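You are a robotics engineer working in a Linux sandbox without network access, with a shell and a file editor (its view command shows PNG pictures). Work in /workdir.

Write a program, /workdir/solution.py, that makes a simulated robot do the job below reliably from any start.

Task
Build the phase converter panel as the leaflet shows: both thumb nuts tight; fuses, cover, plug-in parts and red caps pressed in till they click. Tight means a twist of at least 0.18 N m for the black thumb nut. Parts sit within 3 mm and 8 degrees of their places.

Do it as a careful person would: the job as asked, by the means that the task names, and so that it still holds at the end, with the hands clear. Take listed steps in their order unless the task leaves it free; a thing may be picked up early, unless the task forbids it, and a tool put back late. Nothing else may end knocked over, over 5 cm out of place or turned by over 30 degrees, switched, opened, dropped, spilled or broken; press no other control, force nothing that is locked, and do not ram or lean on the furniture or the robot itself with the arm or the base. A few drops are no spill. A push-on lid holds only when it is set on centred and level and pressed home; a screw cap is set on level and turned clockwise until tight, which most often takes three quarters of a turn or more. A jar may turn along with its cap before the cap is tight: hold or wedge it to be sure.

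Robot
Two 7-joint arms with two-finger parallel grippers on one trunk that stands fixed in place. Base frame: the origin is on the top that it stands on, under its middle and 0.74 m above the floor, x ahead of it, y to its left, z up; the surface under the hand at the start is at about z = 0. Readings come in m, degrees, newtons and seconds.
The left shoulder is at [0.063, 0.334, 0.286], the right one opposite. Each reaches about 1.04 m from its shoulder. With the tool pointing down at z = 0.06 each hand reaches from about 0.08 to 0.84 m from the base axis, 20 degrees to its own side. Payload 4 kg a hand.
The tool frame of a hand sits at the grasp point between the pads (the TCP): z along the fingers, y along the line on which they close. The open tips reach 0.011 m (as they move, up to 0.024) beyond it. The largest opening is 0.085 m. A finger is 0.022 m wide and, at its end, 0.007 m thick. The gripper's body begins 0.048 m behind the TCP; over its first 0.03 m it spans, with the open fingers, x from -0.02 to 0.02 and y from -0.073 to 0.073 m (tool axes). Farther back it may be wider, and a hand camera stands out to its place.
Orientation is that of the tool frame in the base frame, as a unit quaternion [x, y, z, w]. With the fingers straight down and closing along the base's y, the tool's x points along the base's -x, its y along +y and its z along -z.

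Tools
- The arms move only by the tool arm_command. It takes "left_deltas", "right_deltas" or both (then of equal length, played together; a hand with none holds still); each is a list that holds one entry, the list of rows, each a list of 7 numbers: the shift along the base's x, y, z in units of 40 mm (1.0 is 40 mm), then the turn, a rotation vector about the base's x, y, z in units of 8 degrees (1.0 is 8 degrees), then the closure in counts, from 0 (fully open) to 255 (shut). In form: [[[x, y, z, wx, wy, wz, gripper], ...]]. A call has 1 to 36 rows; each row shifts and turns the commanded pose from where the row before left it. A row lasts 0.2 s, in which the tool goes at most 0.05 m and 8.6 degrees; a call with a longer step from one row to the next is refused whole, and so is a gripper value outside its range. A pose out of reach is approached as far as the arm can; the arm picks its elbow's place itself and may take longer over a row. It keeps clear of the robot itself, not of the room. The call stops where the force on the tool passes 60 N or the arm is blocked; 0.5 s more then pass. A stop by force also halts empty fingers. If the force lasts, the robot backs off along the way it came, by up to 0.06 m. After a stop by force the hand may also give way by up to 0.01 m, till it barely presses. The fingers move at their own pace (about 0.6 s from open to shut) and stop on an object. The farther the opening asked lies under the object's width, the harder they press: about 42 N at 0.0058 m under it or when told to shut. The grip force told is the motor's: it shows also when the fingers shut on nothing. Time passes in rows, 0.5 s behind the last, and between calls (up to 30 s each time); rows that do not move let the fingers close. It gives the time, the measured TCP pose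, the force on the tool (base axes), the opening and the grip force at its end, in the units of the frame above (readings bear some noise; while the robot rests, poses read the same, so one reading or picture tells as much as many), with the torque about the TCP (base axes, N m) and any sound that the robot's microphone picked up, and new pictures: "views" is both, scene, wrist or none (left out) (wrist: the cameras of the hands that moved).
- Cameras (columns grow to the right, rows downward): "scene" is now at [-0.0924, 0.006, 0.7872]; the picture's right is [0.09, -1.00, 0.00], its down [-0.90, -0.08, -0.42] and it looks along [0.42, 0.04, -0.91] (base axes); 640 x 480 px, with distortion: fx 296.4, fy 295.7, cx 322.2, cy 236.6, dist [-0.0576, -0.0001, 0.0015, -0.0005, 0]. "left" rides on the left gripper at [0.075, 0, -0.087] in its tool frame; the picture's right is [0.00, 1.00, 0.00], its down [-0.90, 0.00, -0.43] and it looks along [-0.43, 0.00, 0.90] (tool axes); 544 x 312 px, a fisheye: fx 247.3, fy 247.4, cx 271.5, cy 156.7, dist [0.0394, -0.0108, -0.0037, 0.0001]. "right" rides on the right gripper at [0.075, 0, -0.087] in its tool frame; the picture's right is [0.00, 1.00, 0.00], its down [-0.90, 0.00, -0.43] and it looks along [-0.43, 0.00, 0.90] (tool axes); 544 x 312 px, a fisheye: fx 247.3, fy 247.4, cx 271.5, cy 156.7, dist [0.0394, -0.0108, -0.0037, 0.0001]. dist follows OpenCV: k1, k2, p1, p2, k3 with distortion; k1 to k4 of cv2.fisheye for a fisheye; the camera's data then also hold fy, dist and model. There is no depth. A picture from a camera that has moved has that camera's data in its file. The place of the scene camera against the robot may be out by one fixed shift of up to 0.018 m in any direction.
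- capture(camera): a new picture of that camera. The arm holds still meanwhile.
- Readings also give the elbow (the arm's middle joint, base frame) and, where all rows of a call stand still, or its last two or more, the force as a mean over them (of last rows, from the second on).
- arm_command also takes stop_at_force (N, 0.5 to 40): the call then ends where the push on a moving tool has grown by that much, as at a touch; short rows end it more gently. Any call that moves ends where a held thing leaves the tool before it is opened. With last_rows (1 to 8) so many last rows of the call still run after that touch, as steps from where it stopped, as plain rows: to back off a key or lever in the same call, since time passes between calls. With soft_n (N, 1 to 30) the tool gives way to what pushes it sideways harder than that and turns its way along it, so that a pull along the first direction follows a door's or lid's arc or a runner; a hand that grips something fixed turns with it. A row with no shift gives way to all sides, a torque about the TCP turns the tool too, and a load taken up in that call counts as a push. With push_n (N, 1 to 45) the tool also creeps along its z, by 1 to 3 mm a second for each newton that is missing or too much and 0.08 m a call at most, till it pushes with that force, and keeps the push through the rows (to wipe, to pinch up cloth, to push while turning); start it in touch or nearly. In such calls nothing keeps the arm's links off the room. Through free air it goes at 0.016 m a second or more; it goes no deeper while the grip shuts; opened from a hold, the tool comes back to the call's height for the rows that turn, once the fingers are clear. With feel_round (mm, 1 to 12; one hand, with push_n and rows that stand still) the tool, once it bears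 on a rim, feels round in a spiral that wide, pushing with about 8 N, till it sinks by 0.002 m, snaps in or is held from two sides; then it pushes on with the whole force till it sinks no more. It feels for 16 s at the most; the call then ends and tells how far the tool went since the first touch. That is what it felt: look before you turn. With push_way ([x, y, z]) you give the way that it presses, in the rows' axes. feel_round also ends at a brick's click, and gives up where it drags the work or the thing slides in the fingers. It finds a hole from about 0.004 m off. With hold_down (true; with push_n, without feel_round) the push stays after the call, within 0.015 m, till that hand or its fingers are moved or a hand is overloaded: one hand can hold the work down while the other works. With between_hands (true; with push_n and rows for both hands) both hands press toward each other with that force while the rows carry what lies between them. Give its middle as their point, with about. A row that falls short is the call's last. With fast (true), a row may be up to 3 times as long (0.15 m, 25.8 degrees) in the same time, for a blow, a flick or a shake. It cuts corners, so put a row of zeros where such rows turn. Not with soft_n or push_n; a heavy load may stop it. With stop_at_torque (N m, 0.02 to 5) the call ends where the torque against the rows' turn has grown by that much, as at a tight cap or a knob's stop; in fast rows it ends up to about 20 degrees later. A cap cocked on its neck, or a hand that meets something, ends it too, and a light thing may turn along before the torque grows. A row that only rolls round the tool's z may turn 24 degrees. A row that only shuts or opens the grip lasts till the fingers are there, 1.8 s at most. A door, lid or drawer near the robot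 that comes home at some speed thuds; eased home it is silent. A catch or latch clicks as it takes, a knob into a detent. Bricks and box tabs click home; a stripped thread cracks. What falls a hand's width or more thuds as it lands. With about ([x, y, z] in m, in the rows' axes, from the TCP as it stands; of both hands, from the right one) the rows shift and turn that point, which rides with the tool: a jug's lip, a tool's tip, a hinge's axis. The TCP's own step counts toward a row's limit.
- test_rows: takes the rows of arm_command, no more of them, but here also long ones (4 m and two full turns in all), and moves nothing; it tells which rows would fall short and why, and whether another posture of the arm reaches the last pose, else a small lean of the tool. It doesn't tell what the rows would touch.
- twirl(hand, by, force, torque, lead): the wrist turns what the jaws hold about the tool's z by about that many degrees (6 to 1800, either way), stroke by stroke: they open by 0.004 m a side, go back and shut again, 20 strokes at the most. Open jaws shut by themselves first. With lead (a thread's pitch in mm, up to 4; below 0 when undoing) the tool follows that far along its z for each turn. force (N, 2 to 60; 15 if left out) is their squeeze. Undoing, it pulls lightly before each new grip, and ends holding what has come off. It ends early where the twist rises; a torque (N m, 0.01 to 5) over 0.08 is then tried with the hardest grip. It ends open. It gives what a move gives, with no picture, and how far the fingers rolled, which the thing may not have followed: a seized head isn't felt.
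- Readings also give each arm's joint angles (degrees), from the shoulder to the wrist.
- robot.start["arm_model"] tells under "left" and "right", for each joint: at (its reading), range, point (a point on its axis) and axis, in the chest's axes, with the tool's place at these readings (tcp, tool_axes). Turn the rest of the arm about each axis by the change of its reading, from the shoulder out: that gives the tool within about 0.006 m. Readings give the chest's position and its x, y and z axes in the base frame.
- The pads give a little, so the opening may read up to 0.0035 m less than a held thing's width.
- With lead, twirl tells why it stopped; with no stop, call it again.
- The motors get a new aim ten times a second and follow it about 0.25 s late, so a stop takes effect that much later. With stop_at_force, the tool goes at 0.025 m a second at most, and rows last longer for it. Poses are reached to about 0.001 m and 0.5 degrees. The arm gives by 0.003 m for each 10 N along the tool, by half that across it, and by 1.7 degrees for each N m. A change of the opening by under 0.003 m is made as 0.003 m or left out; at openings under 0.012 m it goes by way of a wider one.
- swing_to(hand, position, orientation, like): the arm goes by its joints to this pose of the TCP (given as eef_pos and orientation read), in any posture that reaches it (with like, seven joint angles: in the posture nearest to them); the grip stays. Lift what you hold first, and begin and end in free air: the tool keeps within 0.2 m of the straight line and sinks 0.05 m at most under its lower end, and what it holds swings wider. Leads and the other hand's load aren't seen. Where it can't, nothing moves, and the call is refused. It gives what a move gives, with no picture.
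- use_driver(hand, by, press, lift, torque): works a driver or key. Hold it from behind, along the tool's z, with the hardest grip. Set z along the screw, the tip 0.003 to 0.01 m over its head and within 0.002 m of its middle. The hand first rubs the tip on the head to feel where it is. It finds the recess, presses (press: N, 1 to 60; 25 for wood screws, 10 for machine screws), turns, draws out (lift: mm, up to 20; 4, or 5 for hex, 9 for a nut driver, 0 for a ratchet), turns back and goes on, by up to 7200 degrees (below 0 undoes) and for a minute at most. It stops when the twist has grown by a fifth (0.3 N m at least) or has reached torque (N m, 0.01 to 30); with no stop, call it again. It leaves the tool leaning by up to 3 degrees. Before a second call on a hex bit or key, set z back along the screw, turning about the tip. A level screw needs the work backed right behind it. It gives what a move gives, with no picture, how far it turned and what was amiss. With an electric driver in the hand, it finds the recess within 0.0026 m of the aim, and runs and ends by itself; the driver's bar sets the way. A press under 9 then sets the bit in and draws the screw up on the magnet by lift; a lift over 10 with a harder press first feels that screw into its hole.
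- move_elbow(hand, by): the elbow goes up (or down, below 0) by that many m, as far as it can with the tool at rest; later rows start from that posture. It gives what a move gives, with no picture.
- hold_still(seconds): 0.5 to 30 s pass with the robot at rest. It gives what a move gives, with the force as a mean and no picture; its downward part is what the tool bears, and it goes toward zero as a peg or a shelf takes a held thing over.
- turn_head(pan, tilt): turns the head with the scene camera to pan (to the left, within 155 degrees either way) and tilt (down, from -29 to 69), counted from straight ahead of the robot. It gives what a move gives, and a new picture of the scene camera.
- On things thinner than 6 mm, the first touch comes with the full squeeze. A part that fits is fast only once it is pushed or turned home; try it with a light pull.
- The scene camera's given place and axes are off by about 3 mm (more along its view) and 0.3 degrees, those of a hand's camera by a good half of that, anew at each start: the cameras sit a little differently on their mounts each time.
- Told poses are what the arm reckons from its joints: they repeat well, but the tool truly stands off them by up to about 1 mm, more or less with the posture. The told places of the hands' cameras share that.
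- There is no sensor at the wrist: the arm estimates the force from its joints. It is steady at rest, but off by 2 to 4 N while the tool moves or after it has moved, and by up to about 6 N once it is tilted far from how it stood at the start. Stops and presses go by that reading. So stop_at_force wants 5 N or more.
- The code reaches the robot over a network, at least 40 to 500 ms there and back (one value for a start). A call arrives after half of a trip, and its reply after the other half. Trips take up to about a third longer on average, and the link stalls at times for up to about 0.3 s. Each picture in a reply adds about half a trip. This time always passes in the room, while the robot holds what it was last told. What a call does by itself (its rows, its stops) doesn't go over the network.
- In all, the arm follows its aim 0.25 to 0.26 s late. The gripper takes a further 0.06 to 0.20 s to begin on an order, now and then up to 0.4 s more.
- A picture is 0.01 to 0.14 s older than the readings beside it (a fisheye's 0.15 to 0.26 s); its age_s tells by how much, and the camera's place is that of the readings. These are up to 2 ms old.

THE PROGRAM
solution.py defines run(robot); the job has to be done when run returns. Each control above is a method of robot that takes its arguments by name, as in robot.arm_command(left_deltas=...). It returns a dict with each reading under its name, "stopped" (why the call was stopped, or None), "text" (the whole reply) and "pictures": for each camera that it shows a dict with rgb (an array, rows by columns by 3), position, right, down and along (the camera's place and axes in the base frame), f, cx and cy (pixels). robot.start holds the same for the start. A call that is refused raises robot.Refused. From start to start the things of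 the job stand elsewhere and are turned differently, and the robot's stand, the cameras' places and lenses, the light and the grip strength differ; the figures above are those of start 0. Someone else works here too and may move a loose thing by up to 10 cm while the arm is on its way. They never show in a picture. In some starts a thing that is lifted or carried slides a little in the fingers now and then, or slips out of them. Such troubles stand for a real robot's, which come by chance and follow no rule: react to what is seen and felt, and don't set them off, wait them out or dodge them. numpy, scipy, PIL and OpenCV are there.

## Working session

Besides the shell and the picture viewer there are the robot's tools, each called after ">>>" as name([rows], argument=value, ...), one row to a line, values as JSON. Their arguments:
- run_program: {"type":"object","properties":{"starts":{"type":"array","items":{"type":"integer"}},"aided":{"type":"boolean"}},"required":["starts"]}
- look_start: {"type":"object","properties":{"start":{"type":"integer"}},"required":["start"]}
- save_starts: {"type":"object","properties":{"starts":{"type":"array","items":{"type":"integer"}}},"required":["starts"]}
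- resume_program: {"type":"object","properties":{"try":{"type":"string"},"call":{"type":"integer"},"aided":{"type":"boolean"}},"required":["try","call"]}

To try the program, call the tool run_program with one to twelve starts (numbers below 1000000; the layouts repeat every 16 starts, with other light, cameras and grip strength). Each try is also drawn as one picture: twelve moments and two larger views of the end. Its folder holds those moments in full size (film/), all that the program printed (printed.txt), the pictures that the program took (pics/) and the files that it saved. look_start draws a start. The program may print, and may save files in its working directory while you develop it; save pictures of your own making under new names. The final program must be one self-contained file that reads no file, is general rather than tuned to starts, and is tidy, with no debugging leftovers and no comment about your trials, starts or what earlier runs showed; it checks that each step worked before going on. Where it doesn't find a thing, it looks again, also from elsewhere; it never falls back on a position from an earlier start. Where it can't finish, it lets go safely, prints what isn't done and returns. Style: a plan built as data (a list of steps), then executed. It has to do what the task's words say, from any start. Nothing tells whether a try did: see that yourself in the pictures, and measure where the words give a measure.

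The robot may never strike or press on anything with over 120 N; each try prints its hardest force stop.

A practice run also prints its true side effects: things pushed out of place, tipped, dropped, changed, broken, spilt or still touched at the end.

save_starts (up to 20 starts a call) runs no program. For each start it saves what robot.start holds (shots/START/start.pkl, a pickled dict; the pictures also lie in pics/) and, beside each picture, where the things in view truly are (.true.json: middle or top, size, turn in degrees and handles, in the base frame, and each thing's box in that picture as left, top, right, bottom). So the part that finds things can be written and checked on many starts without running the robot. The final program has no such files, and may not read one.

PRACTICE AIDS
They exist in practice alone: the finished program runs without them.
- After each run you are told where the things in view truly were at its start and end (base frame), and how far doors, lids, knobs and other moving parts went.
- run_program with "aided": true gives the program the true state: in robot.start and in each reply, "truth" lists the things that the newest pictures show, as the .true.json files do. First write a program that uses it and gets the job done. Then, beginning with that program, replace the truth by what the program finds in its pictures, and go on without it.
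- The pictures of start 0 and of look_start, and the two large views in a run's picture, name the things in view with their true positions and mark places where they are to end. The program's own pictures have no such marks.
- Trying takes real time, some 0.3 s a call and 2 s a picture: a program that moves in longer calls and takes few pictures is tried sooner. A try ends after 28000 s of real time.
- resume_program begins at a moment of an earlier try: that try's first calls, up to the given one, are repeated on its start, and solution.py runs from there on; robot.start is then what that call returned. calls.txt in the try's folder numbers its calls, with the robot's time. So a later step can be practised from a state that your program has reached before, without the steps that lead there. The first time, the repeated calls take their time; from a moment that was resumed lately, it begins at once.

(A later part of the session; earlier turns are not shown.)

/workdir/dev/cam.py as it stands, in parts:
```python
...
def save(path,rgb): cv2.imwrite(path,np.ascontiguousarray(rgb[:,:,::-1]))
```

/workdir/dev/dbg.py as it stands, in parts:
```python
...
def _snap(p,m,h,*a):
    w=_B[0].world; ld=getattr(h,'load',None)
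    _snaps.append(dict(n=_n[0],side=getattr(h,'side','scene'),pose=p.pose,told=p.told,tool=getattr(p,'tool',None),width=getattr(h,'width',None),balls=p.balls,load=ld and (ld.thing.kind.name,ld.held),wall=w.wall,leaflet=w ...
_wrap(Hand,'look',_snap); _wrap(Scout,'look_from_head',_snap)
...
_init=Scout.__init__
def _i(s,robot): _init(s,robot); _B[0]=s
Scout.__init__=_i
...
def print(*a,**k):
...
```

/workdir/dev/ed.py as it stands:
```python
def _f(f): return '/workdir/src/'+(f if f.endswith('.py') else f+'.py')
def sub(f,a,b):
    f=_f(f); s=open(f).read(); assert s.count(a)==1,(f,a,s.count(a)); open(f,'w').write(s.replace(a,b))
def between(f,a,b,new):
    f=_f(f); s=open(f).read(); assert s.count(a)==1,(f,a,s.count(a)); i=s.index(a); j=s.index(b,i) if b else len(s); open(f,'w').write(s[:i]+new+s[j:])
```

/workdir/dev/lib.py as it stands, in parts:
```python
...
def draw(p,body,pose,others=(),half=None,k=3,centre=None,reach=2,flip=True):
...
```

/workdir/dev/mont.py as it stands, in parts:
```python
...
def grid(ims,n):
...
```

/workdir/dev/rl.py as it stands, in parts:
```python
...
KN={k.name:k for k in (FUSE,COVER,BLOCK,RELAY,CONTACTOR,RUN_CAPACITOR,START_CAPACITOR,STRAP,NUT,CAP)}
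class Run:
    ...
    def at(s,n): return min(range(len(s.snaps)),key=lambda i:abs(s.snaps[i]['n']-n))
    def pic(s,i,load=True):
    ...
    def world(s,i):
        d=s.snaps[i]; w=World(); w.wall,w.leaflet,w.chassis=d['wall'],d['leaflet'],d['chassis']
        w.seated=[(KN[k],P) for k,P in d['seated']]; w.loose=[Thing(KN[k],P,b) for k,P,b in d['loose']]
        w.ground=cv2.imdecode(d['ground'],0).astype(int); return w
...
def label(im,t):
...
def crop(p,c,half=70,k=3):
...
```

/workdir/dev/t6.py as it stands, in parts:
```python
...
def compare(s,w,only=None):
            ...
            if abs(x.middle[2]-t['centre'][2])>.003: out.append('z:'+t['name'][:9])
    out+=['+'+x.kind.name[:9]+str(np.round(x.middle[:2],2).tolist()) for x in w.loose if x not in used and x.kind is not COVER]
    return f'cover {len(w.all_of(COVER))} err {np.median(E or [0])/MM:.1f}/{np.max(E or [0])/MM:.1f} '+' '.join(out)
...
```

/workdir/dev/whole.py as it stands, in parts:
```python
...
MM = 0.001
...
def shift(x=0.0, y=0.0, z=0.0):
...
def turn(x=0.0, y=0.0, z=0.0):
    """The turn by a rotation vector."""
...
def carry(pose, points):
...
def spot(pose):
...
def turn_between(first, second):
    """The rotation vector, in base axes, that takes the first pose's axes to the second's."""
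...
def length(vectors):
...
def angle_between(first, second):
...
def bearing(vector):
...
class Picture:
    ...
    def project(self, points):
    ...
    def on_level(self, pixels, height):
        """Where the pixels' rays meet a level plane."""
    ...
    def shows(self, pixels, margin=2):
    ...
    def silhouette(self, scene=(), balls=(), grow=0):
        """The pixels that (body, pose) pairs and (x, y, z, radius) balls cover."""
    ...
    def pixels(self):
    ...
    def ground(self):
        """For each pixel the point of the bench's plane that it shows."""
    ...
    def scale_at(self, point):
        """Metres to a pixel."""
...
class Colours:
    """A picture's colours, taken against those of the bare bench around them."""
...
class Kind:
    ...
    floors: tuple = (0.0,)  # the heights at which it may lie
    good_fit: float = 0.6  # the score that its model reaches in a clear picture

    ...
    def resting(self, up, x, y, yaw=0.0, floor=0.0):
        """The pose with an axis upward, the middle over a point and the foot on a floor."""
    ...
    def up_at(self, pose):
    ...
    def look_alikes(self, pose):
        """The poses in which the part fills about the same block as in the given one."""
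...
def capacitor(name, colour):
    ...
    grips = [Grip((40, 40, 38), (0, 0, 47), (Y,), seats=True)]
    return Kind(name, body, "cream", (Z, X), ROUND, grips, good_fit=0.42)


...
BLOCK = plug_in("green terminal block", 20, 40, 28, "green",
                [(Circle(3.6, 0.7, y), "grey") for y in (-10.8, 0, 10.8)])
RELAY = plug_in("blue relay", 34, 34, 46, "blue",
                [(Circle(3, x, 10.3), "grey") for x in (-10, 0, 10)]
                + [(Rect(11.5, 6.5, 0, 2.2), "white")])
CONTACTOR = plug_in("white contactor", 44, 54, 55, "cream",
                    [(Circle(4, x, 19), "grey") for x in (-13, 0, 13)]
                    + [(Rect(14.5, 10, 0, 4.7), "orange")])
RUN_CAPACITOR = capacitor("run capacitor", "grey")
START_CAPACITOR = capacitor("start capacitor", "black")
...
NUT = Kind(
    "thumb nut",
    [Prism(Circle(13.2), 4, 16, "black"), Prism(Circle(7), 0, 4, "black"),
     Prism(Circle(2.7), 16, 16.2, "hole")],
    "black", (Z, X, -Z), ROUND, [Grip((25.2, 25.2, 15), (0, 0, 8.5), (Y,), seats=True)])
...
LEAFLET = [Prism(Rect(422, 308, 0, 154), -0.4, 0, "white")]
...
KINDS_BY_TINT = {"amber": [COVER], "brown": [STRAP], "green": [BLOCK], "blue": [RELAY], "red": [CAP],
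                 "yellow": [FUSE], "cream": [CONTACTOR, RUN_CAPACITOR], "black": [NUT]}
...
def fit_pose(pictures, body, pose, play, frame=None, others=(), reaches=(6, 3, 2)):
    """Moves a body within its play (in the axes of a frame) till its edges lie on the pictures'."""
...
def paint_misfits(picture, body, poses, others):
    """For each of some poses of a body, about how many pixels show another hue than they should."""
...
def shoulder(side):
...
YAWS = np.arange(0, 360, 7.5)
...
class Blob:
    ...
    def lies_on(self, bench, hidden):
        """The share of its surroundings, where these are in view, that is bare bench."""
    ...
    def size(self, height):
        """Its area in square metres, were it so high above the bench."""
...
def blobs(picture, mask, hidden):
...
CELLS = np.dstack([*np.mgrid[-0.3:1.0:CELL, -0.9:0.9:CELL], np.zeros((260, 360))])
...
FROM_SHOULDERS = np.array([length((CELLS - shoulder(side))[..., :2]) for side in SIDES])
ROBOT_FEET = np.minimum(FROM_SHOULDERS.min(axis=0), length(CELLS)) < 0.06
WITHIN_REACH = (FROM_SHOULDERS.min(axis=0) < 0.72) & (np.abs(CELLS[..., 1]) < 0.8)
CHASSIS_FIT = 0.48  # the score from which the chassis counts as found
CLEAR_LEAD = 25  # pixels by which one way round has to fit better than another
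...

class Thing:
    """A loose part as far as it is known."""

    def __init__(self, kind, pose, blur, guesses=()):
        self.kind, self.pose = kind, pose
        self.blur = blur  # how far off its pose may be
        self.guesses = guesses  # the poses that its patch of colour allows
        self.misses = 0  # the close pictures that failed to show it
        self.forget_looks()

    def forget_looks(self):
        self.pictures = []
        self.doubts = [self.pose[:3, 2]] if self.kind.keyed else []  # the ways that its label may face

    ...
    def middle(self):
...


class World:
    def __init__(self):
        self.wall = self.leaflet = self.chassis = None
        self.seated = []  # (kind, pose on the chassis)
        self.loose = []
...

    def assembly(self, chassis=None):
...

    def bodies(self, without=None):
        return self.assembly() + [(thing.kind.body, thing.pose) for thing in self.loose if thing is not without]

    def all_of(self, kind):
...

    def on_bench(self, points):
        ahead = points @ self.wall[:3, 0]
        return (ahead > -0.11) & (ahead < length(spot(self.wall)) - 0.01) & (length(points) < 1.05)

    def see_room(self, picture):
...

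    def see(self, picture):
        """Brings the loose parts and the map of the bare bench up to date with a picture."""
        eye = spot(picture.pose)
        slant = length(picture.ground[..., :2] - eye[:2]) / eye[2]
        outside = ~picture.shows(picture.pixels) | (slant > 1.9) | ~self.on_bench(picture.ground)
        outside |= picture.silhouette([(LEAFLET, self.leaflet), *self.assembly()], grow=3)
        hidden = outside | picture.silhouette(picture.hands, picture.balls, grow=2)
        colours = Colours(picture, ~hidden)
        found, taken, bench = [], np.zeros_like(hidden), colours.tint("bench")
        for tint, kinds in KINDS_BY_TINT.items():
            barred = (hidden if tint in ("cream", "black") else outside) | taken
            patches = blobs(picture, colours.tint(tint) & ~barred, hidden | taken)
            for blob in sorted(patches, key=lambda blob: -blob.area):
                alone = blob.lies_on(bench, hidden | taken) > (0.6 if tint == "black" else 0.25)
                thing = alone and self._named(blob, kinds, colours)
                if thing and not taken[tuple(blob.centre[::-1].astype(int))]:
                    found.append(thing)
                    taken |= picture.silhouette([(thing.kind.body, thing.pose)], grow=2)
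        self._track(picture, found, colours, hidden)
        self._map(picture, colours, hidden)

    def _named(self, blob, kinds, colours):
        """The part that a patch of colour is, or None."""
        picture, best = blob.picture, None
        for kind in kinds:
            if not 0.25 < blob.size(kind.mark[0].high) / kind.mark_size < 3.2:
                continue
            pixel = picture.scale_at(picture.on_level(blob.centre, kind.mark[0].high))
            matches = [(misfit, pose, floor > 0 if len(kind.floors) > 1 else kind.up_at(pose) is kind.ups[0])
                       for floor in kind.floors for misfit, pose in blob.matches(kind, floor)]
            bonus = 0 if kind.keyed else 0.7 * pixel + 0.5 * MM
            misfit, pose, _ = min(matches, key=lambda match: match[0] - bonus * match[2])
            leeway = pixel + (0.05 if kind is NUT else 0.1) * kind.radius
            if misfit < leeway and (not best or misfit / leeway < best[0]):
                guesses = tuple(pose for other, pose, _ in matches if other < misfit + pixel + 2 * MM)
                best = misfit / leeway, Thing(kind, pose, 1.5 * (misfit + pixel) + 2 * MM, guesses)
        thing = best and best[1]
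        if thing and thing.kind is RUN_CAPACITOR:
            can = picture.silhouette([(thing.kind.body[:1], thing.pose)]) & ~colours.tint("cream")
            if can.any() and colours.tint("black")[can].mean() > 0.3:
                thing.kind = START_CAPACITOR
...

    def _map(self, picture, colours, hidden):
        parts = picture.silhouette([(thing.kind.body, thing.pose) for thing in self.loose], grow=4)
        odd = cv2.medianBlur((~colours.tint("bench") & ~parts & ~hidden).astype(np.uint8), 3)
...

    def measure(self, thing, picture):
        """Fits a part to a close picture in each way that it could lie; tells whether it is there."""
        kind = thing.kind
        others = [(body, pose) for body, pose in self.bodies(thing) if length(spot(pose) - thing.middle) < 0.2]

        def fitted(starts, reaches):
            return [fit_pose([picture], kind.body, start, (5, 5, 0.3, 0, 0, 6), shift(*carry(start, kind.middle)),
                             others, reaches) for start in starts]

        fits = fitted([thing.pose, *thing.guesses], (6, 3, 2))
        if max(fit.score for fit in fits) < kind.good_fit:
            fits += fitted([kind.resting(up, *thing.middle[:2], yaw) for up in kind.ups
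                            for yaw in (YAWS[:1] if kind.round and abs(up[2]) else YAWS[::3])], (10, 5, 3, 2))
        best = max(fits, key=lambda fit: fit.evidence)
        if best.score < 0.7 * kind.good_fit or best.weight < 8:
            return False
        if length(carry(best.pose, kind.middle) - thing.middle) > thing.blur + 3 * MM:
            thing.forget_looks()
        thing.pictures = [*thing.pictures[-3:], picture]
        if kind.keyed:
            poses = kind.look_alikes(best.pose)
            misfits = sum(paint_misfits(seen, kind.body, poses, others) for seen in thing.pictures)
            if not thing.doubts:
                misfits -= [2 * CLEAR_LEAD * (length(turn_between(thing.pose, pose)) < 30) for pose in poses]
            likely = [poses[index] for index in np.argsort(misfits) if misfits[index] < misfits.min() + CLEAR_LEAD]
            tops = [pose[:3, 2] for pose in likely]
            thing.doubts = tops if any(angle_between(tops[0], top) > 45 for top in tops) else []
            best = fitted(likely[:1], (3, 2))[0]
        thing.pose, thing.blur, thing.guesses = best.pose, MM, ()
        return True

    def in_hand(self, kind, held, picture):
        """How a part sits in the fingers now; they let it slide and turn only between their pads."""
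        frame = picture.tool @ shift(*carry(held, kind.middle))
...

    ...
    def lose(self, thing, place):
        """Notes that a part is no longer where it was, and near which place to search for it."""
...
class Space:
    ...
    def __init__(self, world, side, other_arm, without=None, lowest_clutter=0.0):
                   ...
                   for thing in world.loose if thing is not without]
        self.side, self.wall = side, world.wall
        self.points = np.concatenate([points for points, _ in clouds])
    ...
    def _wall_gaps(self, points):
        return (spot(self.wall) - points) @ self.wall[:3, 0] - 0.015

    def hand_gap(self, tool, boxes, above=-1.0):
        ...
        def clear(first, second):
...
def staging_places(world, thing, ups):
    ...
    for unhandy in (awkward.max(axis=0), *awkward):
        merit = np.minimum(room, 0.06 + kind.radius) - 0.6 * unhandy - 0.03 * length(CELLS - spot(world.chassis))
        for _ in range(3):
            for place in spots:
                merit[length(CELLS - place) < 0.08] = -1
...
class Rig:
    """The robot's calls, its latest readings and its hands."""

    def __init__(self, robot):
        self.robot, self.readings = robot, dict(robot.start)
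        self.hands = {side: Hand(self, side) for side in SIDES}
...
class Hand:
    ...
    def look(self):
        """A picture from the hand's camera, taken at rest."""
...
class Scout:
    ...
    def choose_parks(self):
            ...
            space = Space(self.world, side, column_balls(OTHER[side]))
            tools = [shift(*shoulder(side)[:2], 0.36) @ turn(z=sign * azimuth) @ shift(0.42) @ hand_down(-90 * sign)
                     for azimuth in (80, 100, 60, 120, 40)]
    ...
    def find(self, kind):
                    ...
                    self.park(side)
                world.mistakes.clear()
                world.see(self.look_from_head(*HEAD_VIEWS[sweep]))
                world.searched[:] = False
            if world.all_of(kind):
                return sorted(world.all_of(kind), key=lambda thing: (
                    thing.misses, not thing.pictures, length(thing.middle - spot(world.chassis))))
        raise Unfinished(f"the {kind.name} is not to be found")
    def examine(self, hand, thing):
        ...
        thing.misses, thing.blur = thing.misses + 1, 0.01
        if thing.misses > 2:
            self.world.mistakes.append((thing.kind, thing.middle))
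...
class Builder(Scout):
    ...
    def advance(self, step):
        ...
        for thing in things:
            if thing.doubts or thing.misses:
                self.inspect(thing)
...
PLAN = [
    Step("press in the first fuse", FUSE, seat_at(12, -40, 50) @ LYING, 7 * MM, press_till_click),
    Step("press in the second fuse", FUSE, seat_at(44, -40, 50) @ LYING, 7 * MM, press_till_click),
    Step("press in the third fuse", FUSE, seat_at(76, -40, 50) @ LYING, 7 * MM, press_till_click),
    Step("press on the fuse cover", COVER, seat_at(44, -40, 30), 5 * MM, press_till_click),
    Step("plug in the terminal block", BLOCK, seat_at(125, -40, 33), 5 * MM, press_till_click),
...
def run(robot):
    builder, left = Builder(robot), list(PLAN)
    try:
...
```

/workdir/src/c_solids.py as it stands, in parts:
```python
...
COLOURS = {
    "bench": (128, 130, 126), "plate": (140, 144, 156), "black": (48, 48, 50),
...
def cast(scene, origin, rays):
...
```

View /workdir/pics/a.png

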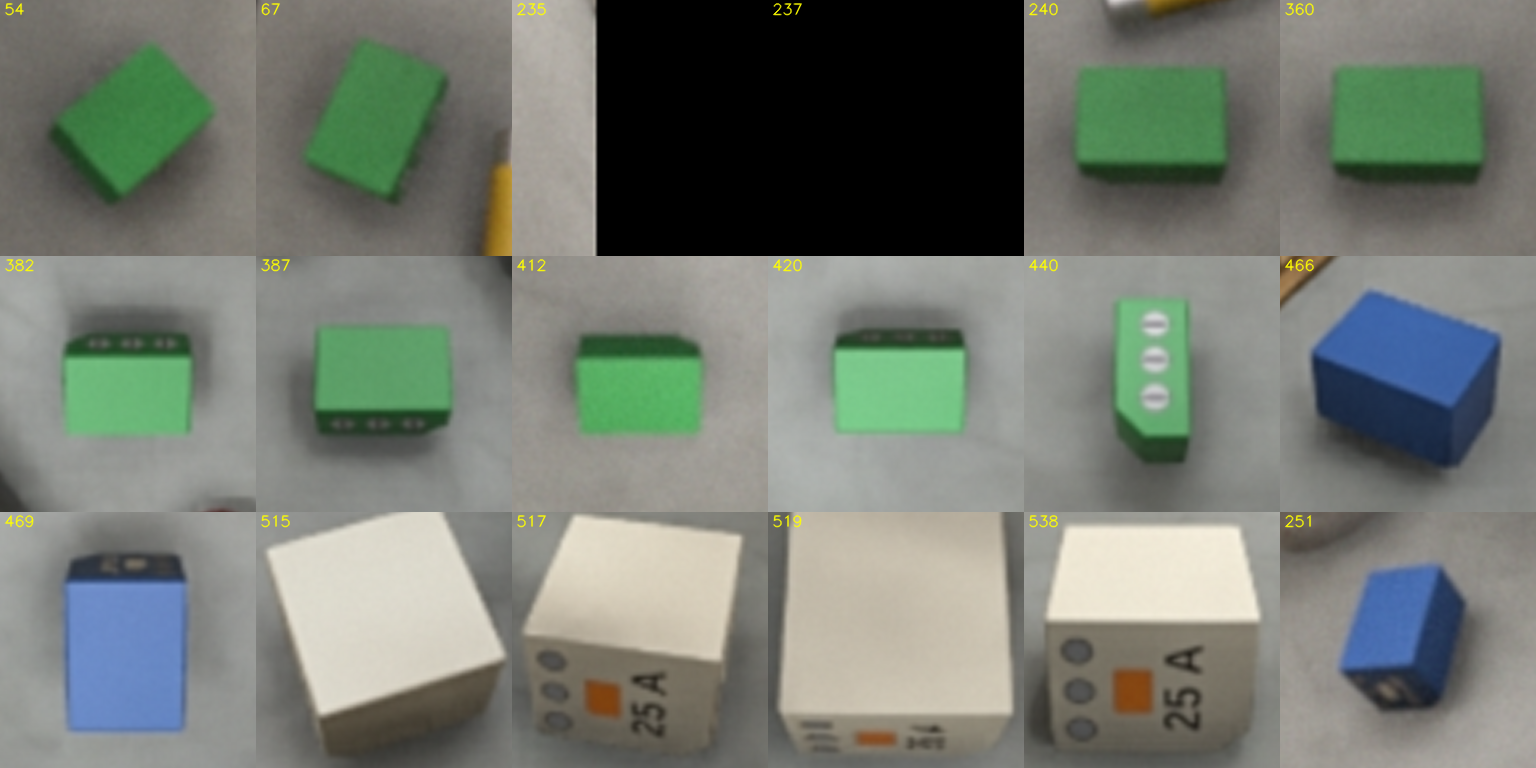

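```bash
cd /workdir/dev; cat > a1.py <<'E'
from rl import *
R=Run(16); ims=[]
for n,k,c in ((240,BLOCK,(.423,-.314,.01)),(360,BLOCK,(.423,-.314,.01)),(382,BLOCK,(.448,.084,.01)),(387,BLOCK,(.448,.084,.01)),(412,BLOCK,(.035,-.184,.01)),(420,BLOCK,(.035,-.184,.01)),(466,RELAY,(.174,-.237,.017)),(469,RELAY,(.174,-.237,.017)),(515,CONTACTOR,(.376,-.197,.02)),(538,CONTACTOR,(.465,-.095,.02))):
    i=R.at(n); p=R.pic(i,False); w=R.world(i+1)
    t=w.all_of(k); t=t[0] if t else [x for x in R.world(i).all_of(k)][0]
    poses=k.look_alikes(t.pose); 
    poses2=[fit_pose([p],k.body,q,(5,5,.3,0,0,6),shift(*carry(q,k.middle)),(),(3,2)) for q in poses]
    m=paint_misfits(p,k.body,poses,[]); m2=paint_misfits(p,k.body,[f.pose for f in poses2],[])
    print(n,' | '.join(f'{k.up_at(poses[j]).astype(int).tolist()}z{bearing(poses[j][:3,2]):.0f}: {m[j]:.0f} {m2[j]:.0f} e{poses2[j].evidence:.0f}' for j in np.argsort(m)[:5]), 'eye',round(bearing(spot(p.pose)-t.middle)))
E
python a1.py
```

```text
240 [1, 0, 0]z135: 61 68 e37 | [-1, 0, 0]z135: 108 111 e24 | [1, 0, 0]z-45: 132 158 e17 | [-1, 0, 0]z-45: 183 185 e13 eye -43
360 [0, 1, 0]z150: 0 0 e-0 | [0, -1, 0]z150: 0 0 e-0 | [0, 1, 0]z-30: 0 0 e-0 | [0, -1, 0]z-30: 0 0 e-0 eye -79
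382 [0, 1, 0]z150: 0 0 e-0 | [0, -1, 0]z150: 0 0 e-0 | [0, 1, 0]z-30: 0 0 e-0 | [0, -1, 0]z-30: 0 0 e-0 eye -65
387 [0, 1, 0]z150: 0 0 e-0 | [0, -1, 0]z150: 0 0 e-0 | [0, 1, 0]z-30: 0 0 e-0 | [0, -1, 0]z-30: 0 0 e-0 eye -65
412 [0, 1, 0]z150: 0 0 e-0 | [0, -1, 0]z150: 0 0 e-0 | [0, 1, 0]z-30: 0 0 e-0 | [0, -1, 0]z-30: 0 0 e-0 eye -114
420 [0, 1, 0]z150: 0 0 e-0 | [0, -1, 0]z150: 0 0 e-0 | [0, 1, 0]z-30: 0 0 e-0 | [0, -1, 0]z-30: 0 0 e-0 eye -100
466 [1, 0, 0]z1: 115 116 e49 | [0, 1, 0]z-179: 156 160 e35 | [0, 1, 0]z1: 254 256 e46 | [0, -1, 0]z1: 264 276 e31 | [1, 0, 0]z-179: 296 300 e32 eye 120
469 [0, 1, 0]z68: 532 558 e-7 | [1, 0, 0]z68: 542 630 e-11 | [-1, 0, 0]z68: 543 576 e-15 | [0, -1, 0]z68: 549 562 e-16 | [0, 1, 0]z-112: 613 638 e-5 eye 58
515 [-1, 0, 0]z-161: 188 190 e22 | [-1, 0, 0]z109: 193 215 e14 | [-1, 0, 0]z-71: 193 193 e17 | [1, 0, 0]z-161: 194 190 e46 | [1, 0, 0]z109: 194 192 e34 eye -2
538 [1, 0, 0]z90: 107 105 e59 | [-1, 0, 0]z-90: 188 192 e24 | [-1, 0, 0]z0: 190 188 e16 | [1, 0, 0]z-90: 190 191 e50 | [-1, 0, 0]z-180: 191 189 e16 eye 90
```

```bash
cd /workdir/dev; cat > a1.py <<'E'
from rl import *
R=Run(16); ims=[]
for n,k,c,z in ((382,BLOCK,(.448,.084,.01),60),(387,BLOCK,(.448,.083,.01),60),(412,BLOCK,(.035,-.184,.01),0),(420,BLOCK,(.036,-.185,.01),0),(469,RELAY,(.174,-.237,.017),1)):
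    i=R.at(n); p=R.pic(i,False)
    P=k.resting(X,*c[:2],0); P=k.resting(X,*c[:2],z-bearing(P[:3,2]))
    P=fit_pose([p],k.body,P,(5,5,.3,0,0,6),shift(*carry(P,k.middle)),(),(6,3,2)).pose
    poses=k.look_alikes(P); 
    poses2=[fit_pose([p],k.body,q,(5,5,.3,0,0,6),shift(*carry(q,k.middle)),(),(3,2)) for q in poses]
    m=paint_misfits(p,k.body,poses,[]); m2=paint_misfits(p,k.body,[f.pose for f in poses2],[])
    print(n,' | '.join(f'{k.up_at(poses[j]).astype(int).tolist()}z{bearing(poses[j][:3,2]):.0f}: {m[j]:.0f} {m2[j]:.0f} e{poses2[j].evidence:.0f}' for j in np.argsort(m)[:5]), 'eye',round(bearing(spot(p.pose)-c)))
    hidden = p.silhouette(p.hands, grow=2) | ~p.shows(p.pixels); C=Colours(p,~hidden)
    q=copy(p); q.rgb=np.dstack([C.chroma*255]*3); ims.append(crop(q,c,30,5)); ims.append(draw(p,k.body,P,half=30,k=5,centre=np.array(c)))
save('/workdir/pics/a.png',grid(ims[::2]+ims[1::2],5))
E
python a1.py
```

```text
382 [1, 0, 0]z-120: 62 61 e28 | [-1, 0, 0]z-120: 89 81 e21 | [1, 0, 0]z60: 94 95 e43 | [-1, 0, 0]z60: 107 120 e34 eye 60
387 [1, 0, 0]z-120: 79 69 e31 | [1, 0, 0]z60: 96 92 e46 | [-1, 0, 0]z-120: 108 101 e24 | [-1, 0, 0]z60: 127 116 e37 eye 59
412 [1, 0, 0]z0: 52 55 e32 | [-1, 0, 0]z0: 88 89 e24 | [1, 0, 0]z-180: 138 139 e14 | [-1, 0, 0]z-180: 154 161 e8 eye -179
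420 [1, 0, 0]z-180: 70 66 e28 | [-1, 0, 0]z-180: 88 88 e24 | [1, 0, 0]z0: 107 107 e24 | [-1, 0, 0]z0: 137 130 e17 eye 2
469 [1, 0, 0]z1: 275 279 e40 | [0, 1, 0]z1: 300 304 e31 | [0, -1, 0]z1: 302 276 e29 | [1, 0, 0]z-179: 319 290 e43 | [0, 1, 0]z-179: 320 289 e46 eye 2
```

View /workdir/pics/a.png

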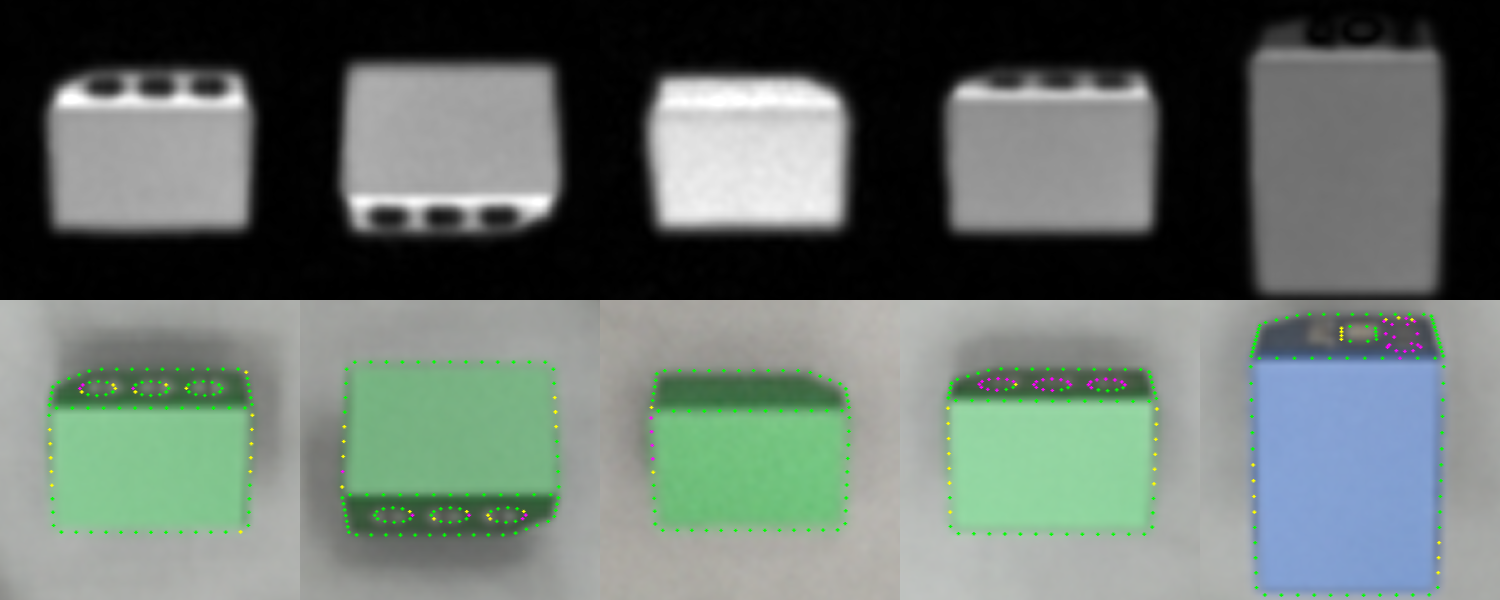

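```bash
cd /workdir/dev; cat t9.py; python - <<'E'
from ed import *
between('e_fit','def paint_misfits',None,'''def paint_misfits(picture, body, poses, others):
    """For each of some poses of a body, about how many pixels show another hue than they should."""
    hidden = picture.silhouette(picture.hands, grow=2) | ~picture.shows(picture.pixels)
    patch = picture.silhouette([(body, pose) for pose in poses], grow=2) & ~hidden
    if not patch.any():
        return np.zeros(len(poses))
    colours, rays = Colours(picture, ~hidden), picture.rays(picture.pixels[patch])
    full = max(0.35, np.percentile(colours.chroma[patch], 95))

    def hues(red, blue):
        chroma = np.column_stack([red, blue])
        return chroma / np.maximum(length(chroma), full)[:, None]

    seen, due, misfits = hues(colours.red[patch], colours.blue[patch]), np.zeros((*patch.shape, 2), np.float32), []
    for pose in poses:
        red, green, blue = np.log(cast([(body, pose), *others], spot(picture.pose), rays)[1] / COLOURS["bench"]).T
        due[patch] = hues(red - green, blue - green)
        misfits.append(np.sum((cv2.GaussianBlur(due, (0, 0), 1)[patch] - seen) ** 2))
    return np.array(misfits)


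''')
E
python a1.py; python t9.py | tail -30
```

```text
from t8 import *
def vivid(red,blue):
    c=np.stack([red,blue],-1); return c/np.maximum(length(c),0.3)[...,None]
def mismatches(p,k,poses):
    hidden=p.silhouette(p.hands,grow=2)|~p.shows(p.pixels); col=Colours(p,~hidden)
    m=p.silhouette([(k.body,q) for q in poses])&~hidden; rays=p.rays(p.pixels[m]); seen=vivid(col.red[m],(col.red-col.warmth)[m]); out=[]
    for q in poses:
        c=np.log(cast([(k.body,q)],spot(p.pose),rays)[1]/COLOURS['bench']); out.append(np.sum((vivid(c[:,0]-c[:,1],c[:,2]-c[:,1])-seen)**2))
    return np.array(out)
sel=[('010_start8/right',[(9,BLOCK,.4105,-.3011),(10,BLOCK,.4105,-.3011),(11,BLOCK,.4105,-.3011),(12,RELAY,.4984,-.0407),(13,RELAY,.4984,-.0407),(14,RELAY,.4984,-.0407),(15,CONTACTOR,.4743,-.4866),(16,CONTACTOR,.4743,-.4866),(17,CONTACTOR,.4743,-.4866)]),('011_start8/right',[(0,BLOCK,.37,-.42),(3,BLOCK,.37,-.42),(8,RELAY,.37,-.42),(11,RELAY,.37,-.42)]),('012_start8/right',[(0,CONTACTOR,.4743,-.4866),(1,CONTACTOR,.37,-.42),(4,CONTACTOR,.37,-.42)])]
ims=[]
for f,ix in sel:
    L=logged(f'/workdir/runs/{f}.pkl')
    for i,k,x,y in ix:
        p=L[i]; t=time.time()
        F=[fit_pose([p],k.body[:1],q,(5,5,.3,0,0,6),shift(*carry(q,k.middle)),reaches=(10,5,3,2)) for q in [k.resting(up,x,y,a) for up in (X,Y,Z) for a in range(0,180,20)]]
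        b=max(F,key=lambda f:f.evidence); t1=time.time(); A=k.look_alikes(b.pose); m=mismatches(p,k,A); o=np.argsort(m)
        g=fit_pose([p],k.body,A[o[0]],(5,5,.3,0,0,6),shift(*carry(A[o[0]],k.middle)),reaches=(3,2))
        print(f[:3],i,p.tag,round(b.score,2),round(g.score,2),[(k.up_at(A[j]).astype(int).tolist(),round(bearing(A[j][:3,2] if abs(A[j][2,2])<.5 else A[j][:3,0])),round(m[j])) for j in o[:3]],'%.2f %.2f'%(t1-t,time.time()-t1))
        ims.append(draw(p,k.body,g.pose,half=55,k=3,centre=carry(g.pose,k.middle)))
save('/workdir/pics/a.png',grid(ims,6))
382 [1, 0, 0]z60: 35 35 e43 | [-1, 0, 0]z60: 38 39 e34 | [1, 0, 0]z-120: 81 65 e28 | [-1, 0, 0]z-120: 89 75 e21 eye 60
387 [1, 0, 0]z60: 47 54 e46 | [-1, 0, 0]z60: 52 62 e37 | [1, 0, 0]z-120: 86 100 e31 | [-1, 0, 0]z-120: 93 102 e24 eye 59
412 [1, 0, 0]z0: 41 41 e32 | [-1, 0, 0]z0: 55 54 e24 | [-1, 0, 0]z-180: 66 63 e8 | [1, 0, 0]z-180: 69 68 e14 eye -179
420 [1, 0, 0]z0: 40 40 e24 | [-1, 0, 0]z0: 45 47 e17 | [1, 0, 0]z-180: 57 56 e28 | [-1, 0, 0]z-180: 64 63 e24 eye 2
469 [1, 0, 0]z1: 219 219 e40 | [0, -1, 0]z1: 228 209 e29 | [0, 1, 0]z1: 232 229 e31 | [-1, 0, 0]z1: 252 227 e24 | [1, 0, 0]z-179: 275 251 e43 eye 2
010 9 green 0.72 0.72 [([1, 0, 0], -139, 90), ([-1, 0, 0], -139, 95), ([1, 0, 0], 41, 100)] 0.26 0.06
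010 10 green 0.86 0.91 [([1, 0, 0], 40, 67), ([-1, 0, 0], 40, 109), ([1, 0, 0], -140, 134)] 0.25 0.05
010 11 green 0.62 0.79 [([1, 0, 0], 40, 68), ([-1, 0, 0], 40, 74), ([1, 0, 0], -140, 132)] 0.26 0.05
010 12 relay 0.96 0.96 [([1, 0, 0], -116, 147), ([0, 1, 0], 64, 150), ([-1, 0, 0], -116, 155)] 0.29 0.06
010 13 relay 0.91 0.79 [([1, 0, 0], -117, 190), ([0, 1, 0], 63, 209), ([1, 0, 0], 63, 216)] 0.26 0.05
010 14 relay 0.86 0.87 [([0, 1, 0], 64, 300), ([1, 0, 0], -116, 302), ([1, 0, 0], 64, 345)] 0.21 0.05
010 15 contactor 0.94 0.63 [([-1, 0, 0], -106, 76), ([1, 0, 0], -106, 76), ([1, 0, 0], 74, 81)] 0.21 0.07
010 16 contactor 0.92 0.82 [([1, 0, 0], -106, 76), ([1, 0, 0], 74, 80), ([1, 0, 0], -16, 84)] 0.27 0.05
010 17 contactor 0.88 0.75 [([1, 0, 0], 164, 283), ([1, 0, 0], 74, 289), ([-1, 0, 0], 74, 290)] 0.23 0.06
011 0 green label 0.87 0.82 [([1, 0, 0], 91, 200), ([1, 0, 0], -89, 318), ([-1, 0, 0], 91, 355)] 0.21 0.04
011 3 green standing 0.94 0.77 [([0, 0, 1], 90, 192), ([0, 0, 1], -90, 357), ([0, 0, -1], 90, 358)] 0.26 0.05
011 8 relay label 0.98 0.87 [([1, 0, 0], 90, 297), ([0, 1, 0], -90, 505), ([0, 1, 0], 90, 582)] 0.28 0.05
011 11 relay standing 0.93 0.81 [([0, 0, 1], 90, 374), ([0, 0, -1], -180, 531), ([0, 0, -1], 90, 625)] 0.30 0.06
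012 0 cont 0.97 0.92 [([1, 0, 0], -106, 123), ([1, 0, 0], -16, 143), ([-1, 0, 0], -16, 144)] 0.32 0.07
012 1 contactor label 0.99 0.94 [([1, 0, 0], 90, 206), ([-1, 0, 0], 180, 339), ([1, 0, 0], 180, 339)] 0.31 0.07
012 4 contactor standing 0.03 0.02 [([0, -1, 0], -90, 880), ([0, 0, -1], -180, 897), ([0, 1, 0], -90, 905)] 0.30 0.07
```

```bash
cd /workdir/dev; python - <<'E'
from ed import *
between('h_world','class Thing:','    def forget_looks','''class Thing:
    """A loose part as far as it is known."""

    def __init__(self, kind, pose, blur, guesses=()):
        self.kind, self.pose = kind, pose
        self.blur = blur  # how far off its pose may be
        self.guesses = guesses  # the poses that its patch of colour allows
        self.sure = not guesses  # whether its model has been fitted to a picture that shows most of it
        self.misses = 0  # the close pictures that failed to show it
        self.forget_looks()

''')
sub('h_world','''    def __init__(self):
        self.wall = self.leaflet = self.chassis = None
''','''    def __init__(self, parts):
        self.parts = parts  # the kind of each part that the job has
        self.wall = self.leaflet = self.chassis = None
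        self.half_width = 0.62  # of the work place, to either side of the leaflet's middle
''')
sub('h_world','''    def on_bench(self, points):
        ahead = points @ self.wall[:3, 0]
        return (ahead > -0.11) & (ahead < length(spot(self.wall)) - 0.01) & (length(points) < 1.05)
''','''    def is_missing(self, kind):
        known = [other for other, _ in self.seated] + [thing.kind for thing in self.loose if thing.sure]
        return known.count(kind) < self.parts.count(kind)

    def aside(self, points):
        """How far points lie outside the work place, along the wall."""
        return np.abs((points - spot(self.leaflet)) @ self.wall[:3, 1]) - self.half_width

    def on_bench(self, points, beyond=0.0):
        ahead = points @ self.wall[:3, 0]
        return (ahead > -0.11) & (ahead < length(spot(self.wall)) - 0.01) & (self.aside(points) < beyond)
''')
between('h_world','    def see(self, picture):','    def _map(','''    def see(self, picture):
        """Brings the loose parts and the map of the bare bench up to date with a picture."""
        eye = spot(picture.pose)
        slant = length(picture.ground[..., :2] - eye[:2]) / eye[2]
        outside = ~picture.shows(picture.pixels) | (slant > 1.9) | ~self.on_bench(picture.ground, 0.15)
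        outside |= picture.silhouette([(LEAFLET, self.leaflet), *self.assembly(), *picture.hands[1:]], grow=3)
        hidden = outside | picture.silhouette(picture.hands, picture.balls, grow=2)
        colours = Colours(picture, ~hidden)
        taken, bench = self._still_there(picture, colours, hidden), colours.tint("bench")
        for tint, kinds in KINDS_BY_TINT.items():
            barred = (hidden if tint in ("cream", "black") else outside) | taken
            for blob in sorted(blobs(picture, colours.tint(tint) & ~barred, hidden | taken), key=lambda b: -b.area):
                alone = blob.lies_on(bench, hidden | taken) > (0.6 if tint == "black" else 0.25)
                if alone and not taken[tuple(blob.centre[::-1].astype(int))]:
                    for thing in self._named(blob, kinds, colours, hidden | taken)[:1]:
                        self._note(thing)
                        taken |= picture.silhouette([(thing.kind.body, thing.pose)] * thing.sure, grow=2)
        self.loose = [thing for thing in self.loose if thing.sure or self.is_missing(thing.kind)]
        self._map(picture, colours, hidden)

    def _still_there(self, picture, colours, hidden):
        """Drops the parts that the picture shows to be gone; gives the pixels of those that need no new look."""
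        settled = []
        for thing in list(self.loose):
            due = picture.silhouette([(thing.kind.mark, thing.pose)])
            nearer = [(other.kind.body, other.pose) for other in self.loose
                      if other is not thing and other.sure and other.middle[2] > thing.middle[2] - 0.01]
            plain = due & ~hidden & ~picture.silhouette(nearer, grow=1)
            share = colours.tint(thing.kind.tint)[plain].mean() if plain.sum() > max(12, 0.6 * due.sum()) else 1
            if share < 0.15:
                self.lose(thing, thing.middle)
            elif thing.sure and share > 0.3 and thing.blur < 4 * picture.scale_at(thing.middle):
                settled.append((thing.kind.body, thing.pose))
        return picture.silhouette(settled, grow=3)

    def _named(self, blob, kinds, colours, hidden):
        """The parts that a patch of colour may be, the likeliest first."""
        picture, found = blob.picture, []
        for kind in kinds:
            thing = self._shaped(blob, kind)
            if thing is None or self.aside(thing.middle) > 0:
                continue
            if kind is RUN_CAPACITOR:
                can = picture.silhouette([(kind.body[:1], thing.pose)]) & ~colours.tint("cream")
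                if can.any() and colours.tint("black")[can].mean() > 0.3:
                    thing.kind = START_CAPACITOR
            pixel = picture.scale_at(thing.middle)
            fit = max(self._fitted(thing, picture, thing.guesses[:6], (6, 3, 2) if pixel < 2 * MM else (3, 2)),
                      key=lambda fit: fit.evidence)
            whole = picture.silhouette([(thing.kind.body, fit.pose)])
            if fit.score > thing.kind.good_fit and whole.any() and hidden[whole].mean() < 0.3:
                thing.pose, thing.blur, thing.sure = fit.pose, 3 * pixel, True
                thing.forget_looks()
            if not any(wrong is thing.kind and length(place - thing.middle) < 0.02 for wrong, place in self.mistakes):
                found.append((not thing.sure, -fit.evidence, thing))
        return [thing for *_, thing in sorted(found, key=lambda entry: entry[:2])]

    @staticmethod
    def _shaped(blob, kind):
        """A part of a kind as it would lie to make a patch of this size and shape, or None."""
        height = kind.mark[0].high
        if not 0.25 < blob.size(height) / kind.mark_size < 3.2:
            return None
        pixel = blob.picture.scale_at(blob.picture.on_level(blob.centre, height))
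        bonus = 0 if kind.keyed else 0.7 * pixel + 0.5 * MM
        matches = sorted(((misfit - bonus * (floor == kind.floors[0] and kind.up_at(pose) is kind.ups[0]), misfit, pose)
                          for floor in kind.floors for misfit, pose in blob.matches(kind, floor)),
                         key=lambda match: match[0])
        _, misfit, pose = matches[0]
        if misfit > pixel + (0.05 if kind is NUT else 0.1) * kind.radius:
            return None
        guesses = [pose for _, other, pose in matches if other < misfit + pixel + 2 * MM]
        return Thing(kind, pose, 1.5 * (misfit + pixel) + 2 * MM, guesses)

    def _note(self, new):
        """Adds a part, unless it is known already: then the better sighting counts."""
        same = [old for old in self.loose if old.kind.tint == new.kind.tint
                and length(new.middle - old.middle) < 0.012 + old.blur + new.blur]
        if not same:
            self.loose.append(new)
            return
        old = min(same, key=lambda old: length(new.middle - old.middle))
        if new.sure or not old.sure:
            old.kind, old.pose, old.blur, old.sure = new.kind, new.pose, new.blur, new.sure
            old.forget_looks()
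        old.guesses = new.guesses if new.kind is old.kind else ()

    def _fitted(self, thing, picture, starts, reaches):
        kind = thing.kind
        return [fit_pose([picture], kind.body, start, (5, 5, 0.3, 0, 0, 6), shift(*carry(start, kind.middle)),
                         self._around(thing), reaches) for start in starts]

    def _around(self, thing):
        """The bodies that are known for sure near a part."""
        others = [(other.kind.body, other.pose) for other in self.loose
                  if other.sure and length(other.middle - thing.middle) > 0.012]
        return [(body, pose) for body, pose in self.assembly() + others if length(spot(pose) - thing.middle) < 0.2]

''')
between('h_world','    def measure(self, thing, picture):','    def in_hand','''    def measure(self, thing, picture):
        """Fits a part to a close picture in each way that it could lie; tells whether it is there."""
        kind = thing.kind
        fits = self._fitted(thing, picture, [thing.pose, *thing.guesses[:8]], (6, 3, 2))
        if max(fit.score for fit in fits) < kind.good_fit + 0.05:
            starts = [kind.resting(up, *thing.middle[:2], yaw) for up in kind.ups
                      for yaw in (YAWS[:1] if kind.round and abs(up[2]) else YAWS[::3])]
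            fits += self._fitted(thing, picture, starts, (10, 5, 3, 2))
        best = max(fits, key=lambda fit: fit.evidence)
        if best.score < (0.85 if thing.sure else 1) * kind.good_fit or best.weight < 8:
            return False
        if length(carry(best.pose, kind.middle) - thing.middle) > thing.blur + 3 * MM:
            thing.forget_looks()
        thing.pictures = [*thing.pictures[-2:], picture]
        thing.pose = self._way_round(thing, best.pose) if kind.keyed else best.pose
        thing.blur, thing.guesses, thing.sure = MM, (), True
        return True

    def _way_round(self, thing, pose):
        """Tells by its label and its cut edge how a plug-in part lies in the block that it fills."""
        poses = thing.kind.look_alikes(pose)
        misfits = sum(paint_misfits(seen, thing.kind.body, poses, self._around(thing)) for seen in thing.pictures)
        if not thing.doubts:
            misfits -= [2 * CLEAR_LEAD * (length(turn_between(thing.pose, pose)) < 30) for pose in poses]
        few = np.argsort(misfits)[:6]
        fits = self._fitted(thing, thing.pictures[-1], [poses[index] for index in few], (3, 2))
        misfits = misfits[few] - [fit.evidence for fit in fits]
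        likely = [fits[index].pose for index in np.argsort(misfits) if misfits[index] < misfits.min() + CLEAR_LEAD]
        tops = [pose[:3, 2] for pose in likely]
        thing.doubts = tops if any(angle_between(tops[0], top) > 45 for top in tops) else []
        return likely[0]

''')
sub('h_world','''    def bodies(self, without=None):
        return self.assembly() + [(thing.kind.body, thing.pose) for thing in self.loose if thing is not without]
''','''    def bodies(self):
        return self.assembly() + [(thing.kind.body, thing.pose) for thing in self.loose if thing.sure]
''')
sub('h_world','WITHIN_REACH = (FROM_SHOULDERS.min(axis=0) < 0.72) & (np.abs(CELLS[..., 1]) < 0.8)','WITHIN_REACH = FROM_SHOULDERS.min(axis=0) < 0.72')
sub('h_world','''parts = picture.silhouette([(thing.kind.body, thing.pose) for thing in self.loose], grow=4)''','''parts = picture.silhouette([(thing.kind.body, thing.pose) for thing in self.loose if thing.sure], grow=4)''')
sub('d_models','good_fit: float = 0.6 ','good_fit: float = 0.55 ')
sub('d_models','good_fit=0.42)','good_fit=0.43)')
sub('i_space','self.side, self.wall = side, world.wall','self.side, self.world = side, world')
sub('i_space','''        return (spot(self.wall) - points) @ self.wall[:3, 0] - 0.015
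''','''        """How far points are from the wall, and from whatever stands at the neighbours' places."""
        wall = (spot(self.world.wall) - points) @ self.world.wall[:3, 0] - 0.015
        return np.minimum(wall, np.maximum(0.12 - self.world.aside(points), points[:, 2] - 0.3))
''')
sub('l_scout','shift(*shoulder(side)[:2], 0.36) @ turn(z=sign * azimuth) @ shift(0.42)','shift(*shoulder(side)[:2], 0.38) @ turn(z=sign * azimuth) @ shift(0.32)')
sub('l_scout','''    def __init__(self, robot):
        self.rig, self.world = Rig(robot), World()''','''    def __init__(self, robot, parts):
        self.rig, self.world = Rig(robot), World(parts)''')
sub('n_plan','Builder(robot), list(PLAN)','Builder(robot, [step.kind for step in PLAN]), list(PLAN)')
sub('l_scout','''                    thing.misses, not thing.pictures, length''','''                    not thing.sure, thing.misses, not thing.pictures, length''')
sub('l_scout','''                world.mistakes.clear()
''','''                world.mistakes.clear()
                world.half_width = 0.62 + 0.05 * sweep
''')
sub('l_scout','if thing.misses > 2:','if thing.misses > 1 + thing.sure:')
sub('m_builder','if thing.doubts or thing.misses:','if thing.doubts or thing.misses or not thing.sure:')
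sub('j_routes','''        merit = np.minimum(room, 0.06 + kind.radius) - 0.6 * unhandy - 0.03 * length(CELLS - spot(world.chassis))
''','''        merit = np.minimum(room, 0.06 + kind.radius) - 0.6 * unhandy - 0.03 * length(CELLS - spot(world.chassis))
        merit -= 0.3 * np.maximum(0, 0.22 - CELLS[..., 0])
''')
s=open('dbg.py').read().replace('def _i(s,robot): _init(s,robot)','def _i(s,*a): _init(s,*a)').replace("[(t.kind.name,t.pose,t.blur) for","[(t.kind.name,t.pose,t.blur,t.sure) for").replace("'+'+_ps","('+' if t.sure else '?')+_ps")
open('dbg.py','w').write(s)
s=open('rl.py').read().replace("w=World();","w=World(PARTS);").replace("w.loose=[Thing(KN[k],P,b) for k,P,b in d['loose']]","w.loose=[Thing(KN[l[0]],l[1],l[2],() if l[-1] is not False else [l[1]]) for l in d['loose']]")
open('rl.py','w').write(s)
open('lib.py','a').write("PARTS=[s.kind for s in PLAN]\n")
for f in ('t6.py','t8.py'):
    s=open(f).read().replace('World()','World(PARTS)').replace("x.kind.name[:9]+str(np.round(x.middle[:2],2)","x.kind.name[:9]+'?'*(not x.sure)+str(np.round(x.middle[:2],2)"); open(f,'w').write(s)
E
time python t6.py
cat > a4.py <<'E'
from rl import *
import time
R=Run(sys.argv[1]); w=R.world(8); w.loose=[]; w.ground[:]=0; T=[]
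def ps(t): return ('' if t.sure else '?')+t.kind.name[:7]+str((t.middle*1000).round().astype(int).tolist())
for i,d in enumerate(R.snaps):
    if i<1 or (i>25 and i<68 and i%3) or (i>110): continue
    p=R.pic(i); x=R.world(max(i,8)); w.chassis=x.chassis; w.seated=x.seated
    if i==1: p.pose=shift(-.002,.002,0)@p.told
    old={t:(t.middle,t.sure) for t in w.loose}; t0=time.time(); w.see(p); T.append(time.time()-t0)
    ch=['-'+ps(t) for t in old if t not in w.loose]+['+'+ps(t) for t in w.loose if t not in old]+['~'+ps(t) for t in w.loose if t in old and (length(t.middle-old[t][0])>.008 or t.sure!=old[t][1])]
    if ch: print(d['n'],' '.join(ch))
print(np.median(T),np.max(T))
E
python a4.py 16
```

```text
0 0.57 cover 1 err 1.0/10.0 -run capac[0.193, 0.492] -red termi[0.341, 0.594] z:black thu
1 0.69 cover 1 err 2.3/6.6 z:white con
2 0.58 cover 1 err 1.6/6.8 z:black thu z:white con
3 0.59 cover 1 err 1.4/7.3 -start cap[0.488, 0.156] z:black thu z:black thu
4 0.61 cover 1 err 1.4/7.4 -black thu[0.148, -0.382] z:black thu
5 0.54 cover 1 err 1.1/7.4 -start cap[0.474, -0.002] -black thu[0.128, -0.089] z:white con
6 0.67 cover 1 err 1.4/12.2 -start cap[0.485, 0.215] z:black thu z:white con
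7 0.54 cover 0 err 1.1/8.1 z:black thu z:black thu z:green ter
8 0.57 cover 1 err 3.4/6.4 -start cap[0.512, 0.197] z:black thu z:black thu
9 0.64 cover 1 err 1.4/13.3 z:black thu z:white con z:green ter
10 0.55 cover 1 err 2.2/9.3 -run capac[0.437, 0.037]
11 0.62 cover 0 err 1.7/10.9 z:white con
12 0.49 cover 0 err 1.5/7.9 -run capac[0.468, -0.131] z:black thu z:white con z:blue star z:cartridge
13 0.49 cover 1 err 1.9/10.1 -run capac[0.458, 0.621] z:black thu z:white con
14 0.56 cover 1 err 1.6/4.2 -start cap[0.475, 0.618]
15 0.57 cover 1 err 1.6/6.2 z:white con
6 +?fuse co[190, -414, 24] +clamp s[298, 362, 4] +?green t[424, -315, 14] +blue re[174, -240, 17] +red cap[147, 111, 8] +red cap[450, 457, 8] +red cap[443, 4, 8] +fuse[358, -315, 7] +fuse[483, -104, 7] +fuse[561, -252, 7] +white c[378, -199, 22] +run cap[101, 186, 43] +run cap[491, 290, 43] +thumb n[503, 0, 13] +thumb n[513, -345, 8]
9 ~clamp s[292, 353, 16] ~fuse[555, -246, 7] ~thumb n[499, -329, 13]
11 ~?fuse co[176, -424, 24] ~blue re[176, -230, 17]
19 ~green t[422, -313, 10]
24 +run cap[583, -219, 20]
26 -run cap[583, -219, 20] ~thumb n[507, -343, 8]
54 ~fuse co[176, -416, 23]
65 -fuse[358, -314, 7] -fuse[481, -104, 7] +fuse[397, -274, 7]
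89 +fuse[195, 261, 7]
98 -fuse[195, 261, 7]
117 -fuse[559, -252, 7]
251 -fuse[397, -274, 7]
291 +fuse co[354, -455, 24]
360 -fuse co[176, -416, 23] -fuse co[354, -455, 24]
382 -white c[377, -199, 22] +green t[448, 84, 10] +start c[488, 157, 43]
412 +green t[35, -184, 10]
440 -green t[424, -314, 10] -green t[448, 84, 10] +green t[478, -84, 14]
466 -green t[35, -184, 10]
469 +thumb n[-55, -155, 13]
479 -green t[478, -84, 14]
489 +blue re[480, -85, 23]
498 -blue re[480, -85, 23]
515 +white c[375, -198, 22]
528 +red cap[654, 50, 15]
538 +white c[465, -95, 22]
0.15513098239898682 0.5367453098297119
real	0m42.609s
user	0m41.948s
sys	0m0.308s
```

```bash
cd /workdir/dev; cat > a1.py <<'E'
from rl import *
R=Run(16); ims=[]
for n,c in ((382,(.376,-.197,.02)),(24,(.583,-.219,.02)),(469,(-.055,-.155,.013)),(528,(.654,.05,.015))):
    i=R.at(n); p=R.pic(i,False); print(p.project(np.array(c)))
    ims.append(label(crop(p,c,60,3),n))
save('/workdir/pics/a.png',grid(ims,4))
E
python a1.py
```

```text
[225.5074435  -8.100221 ]
[55.68788626 -9.60191951]
[329.97655414   0.79710265]
[470.70101151  -1.88676371]
```

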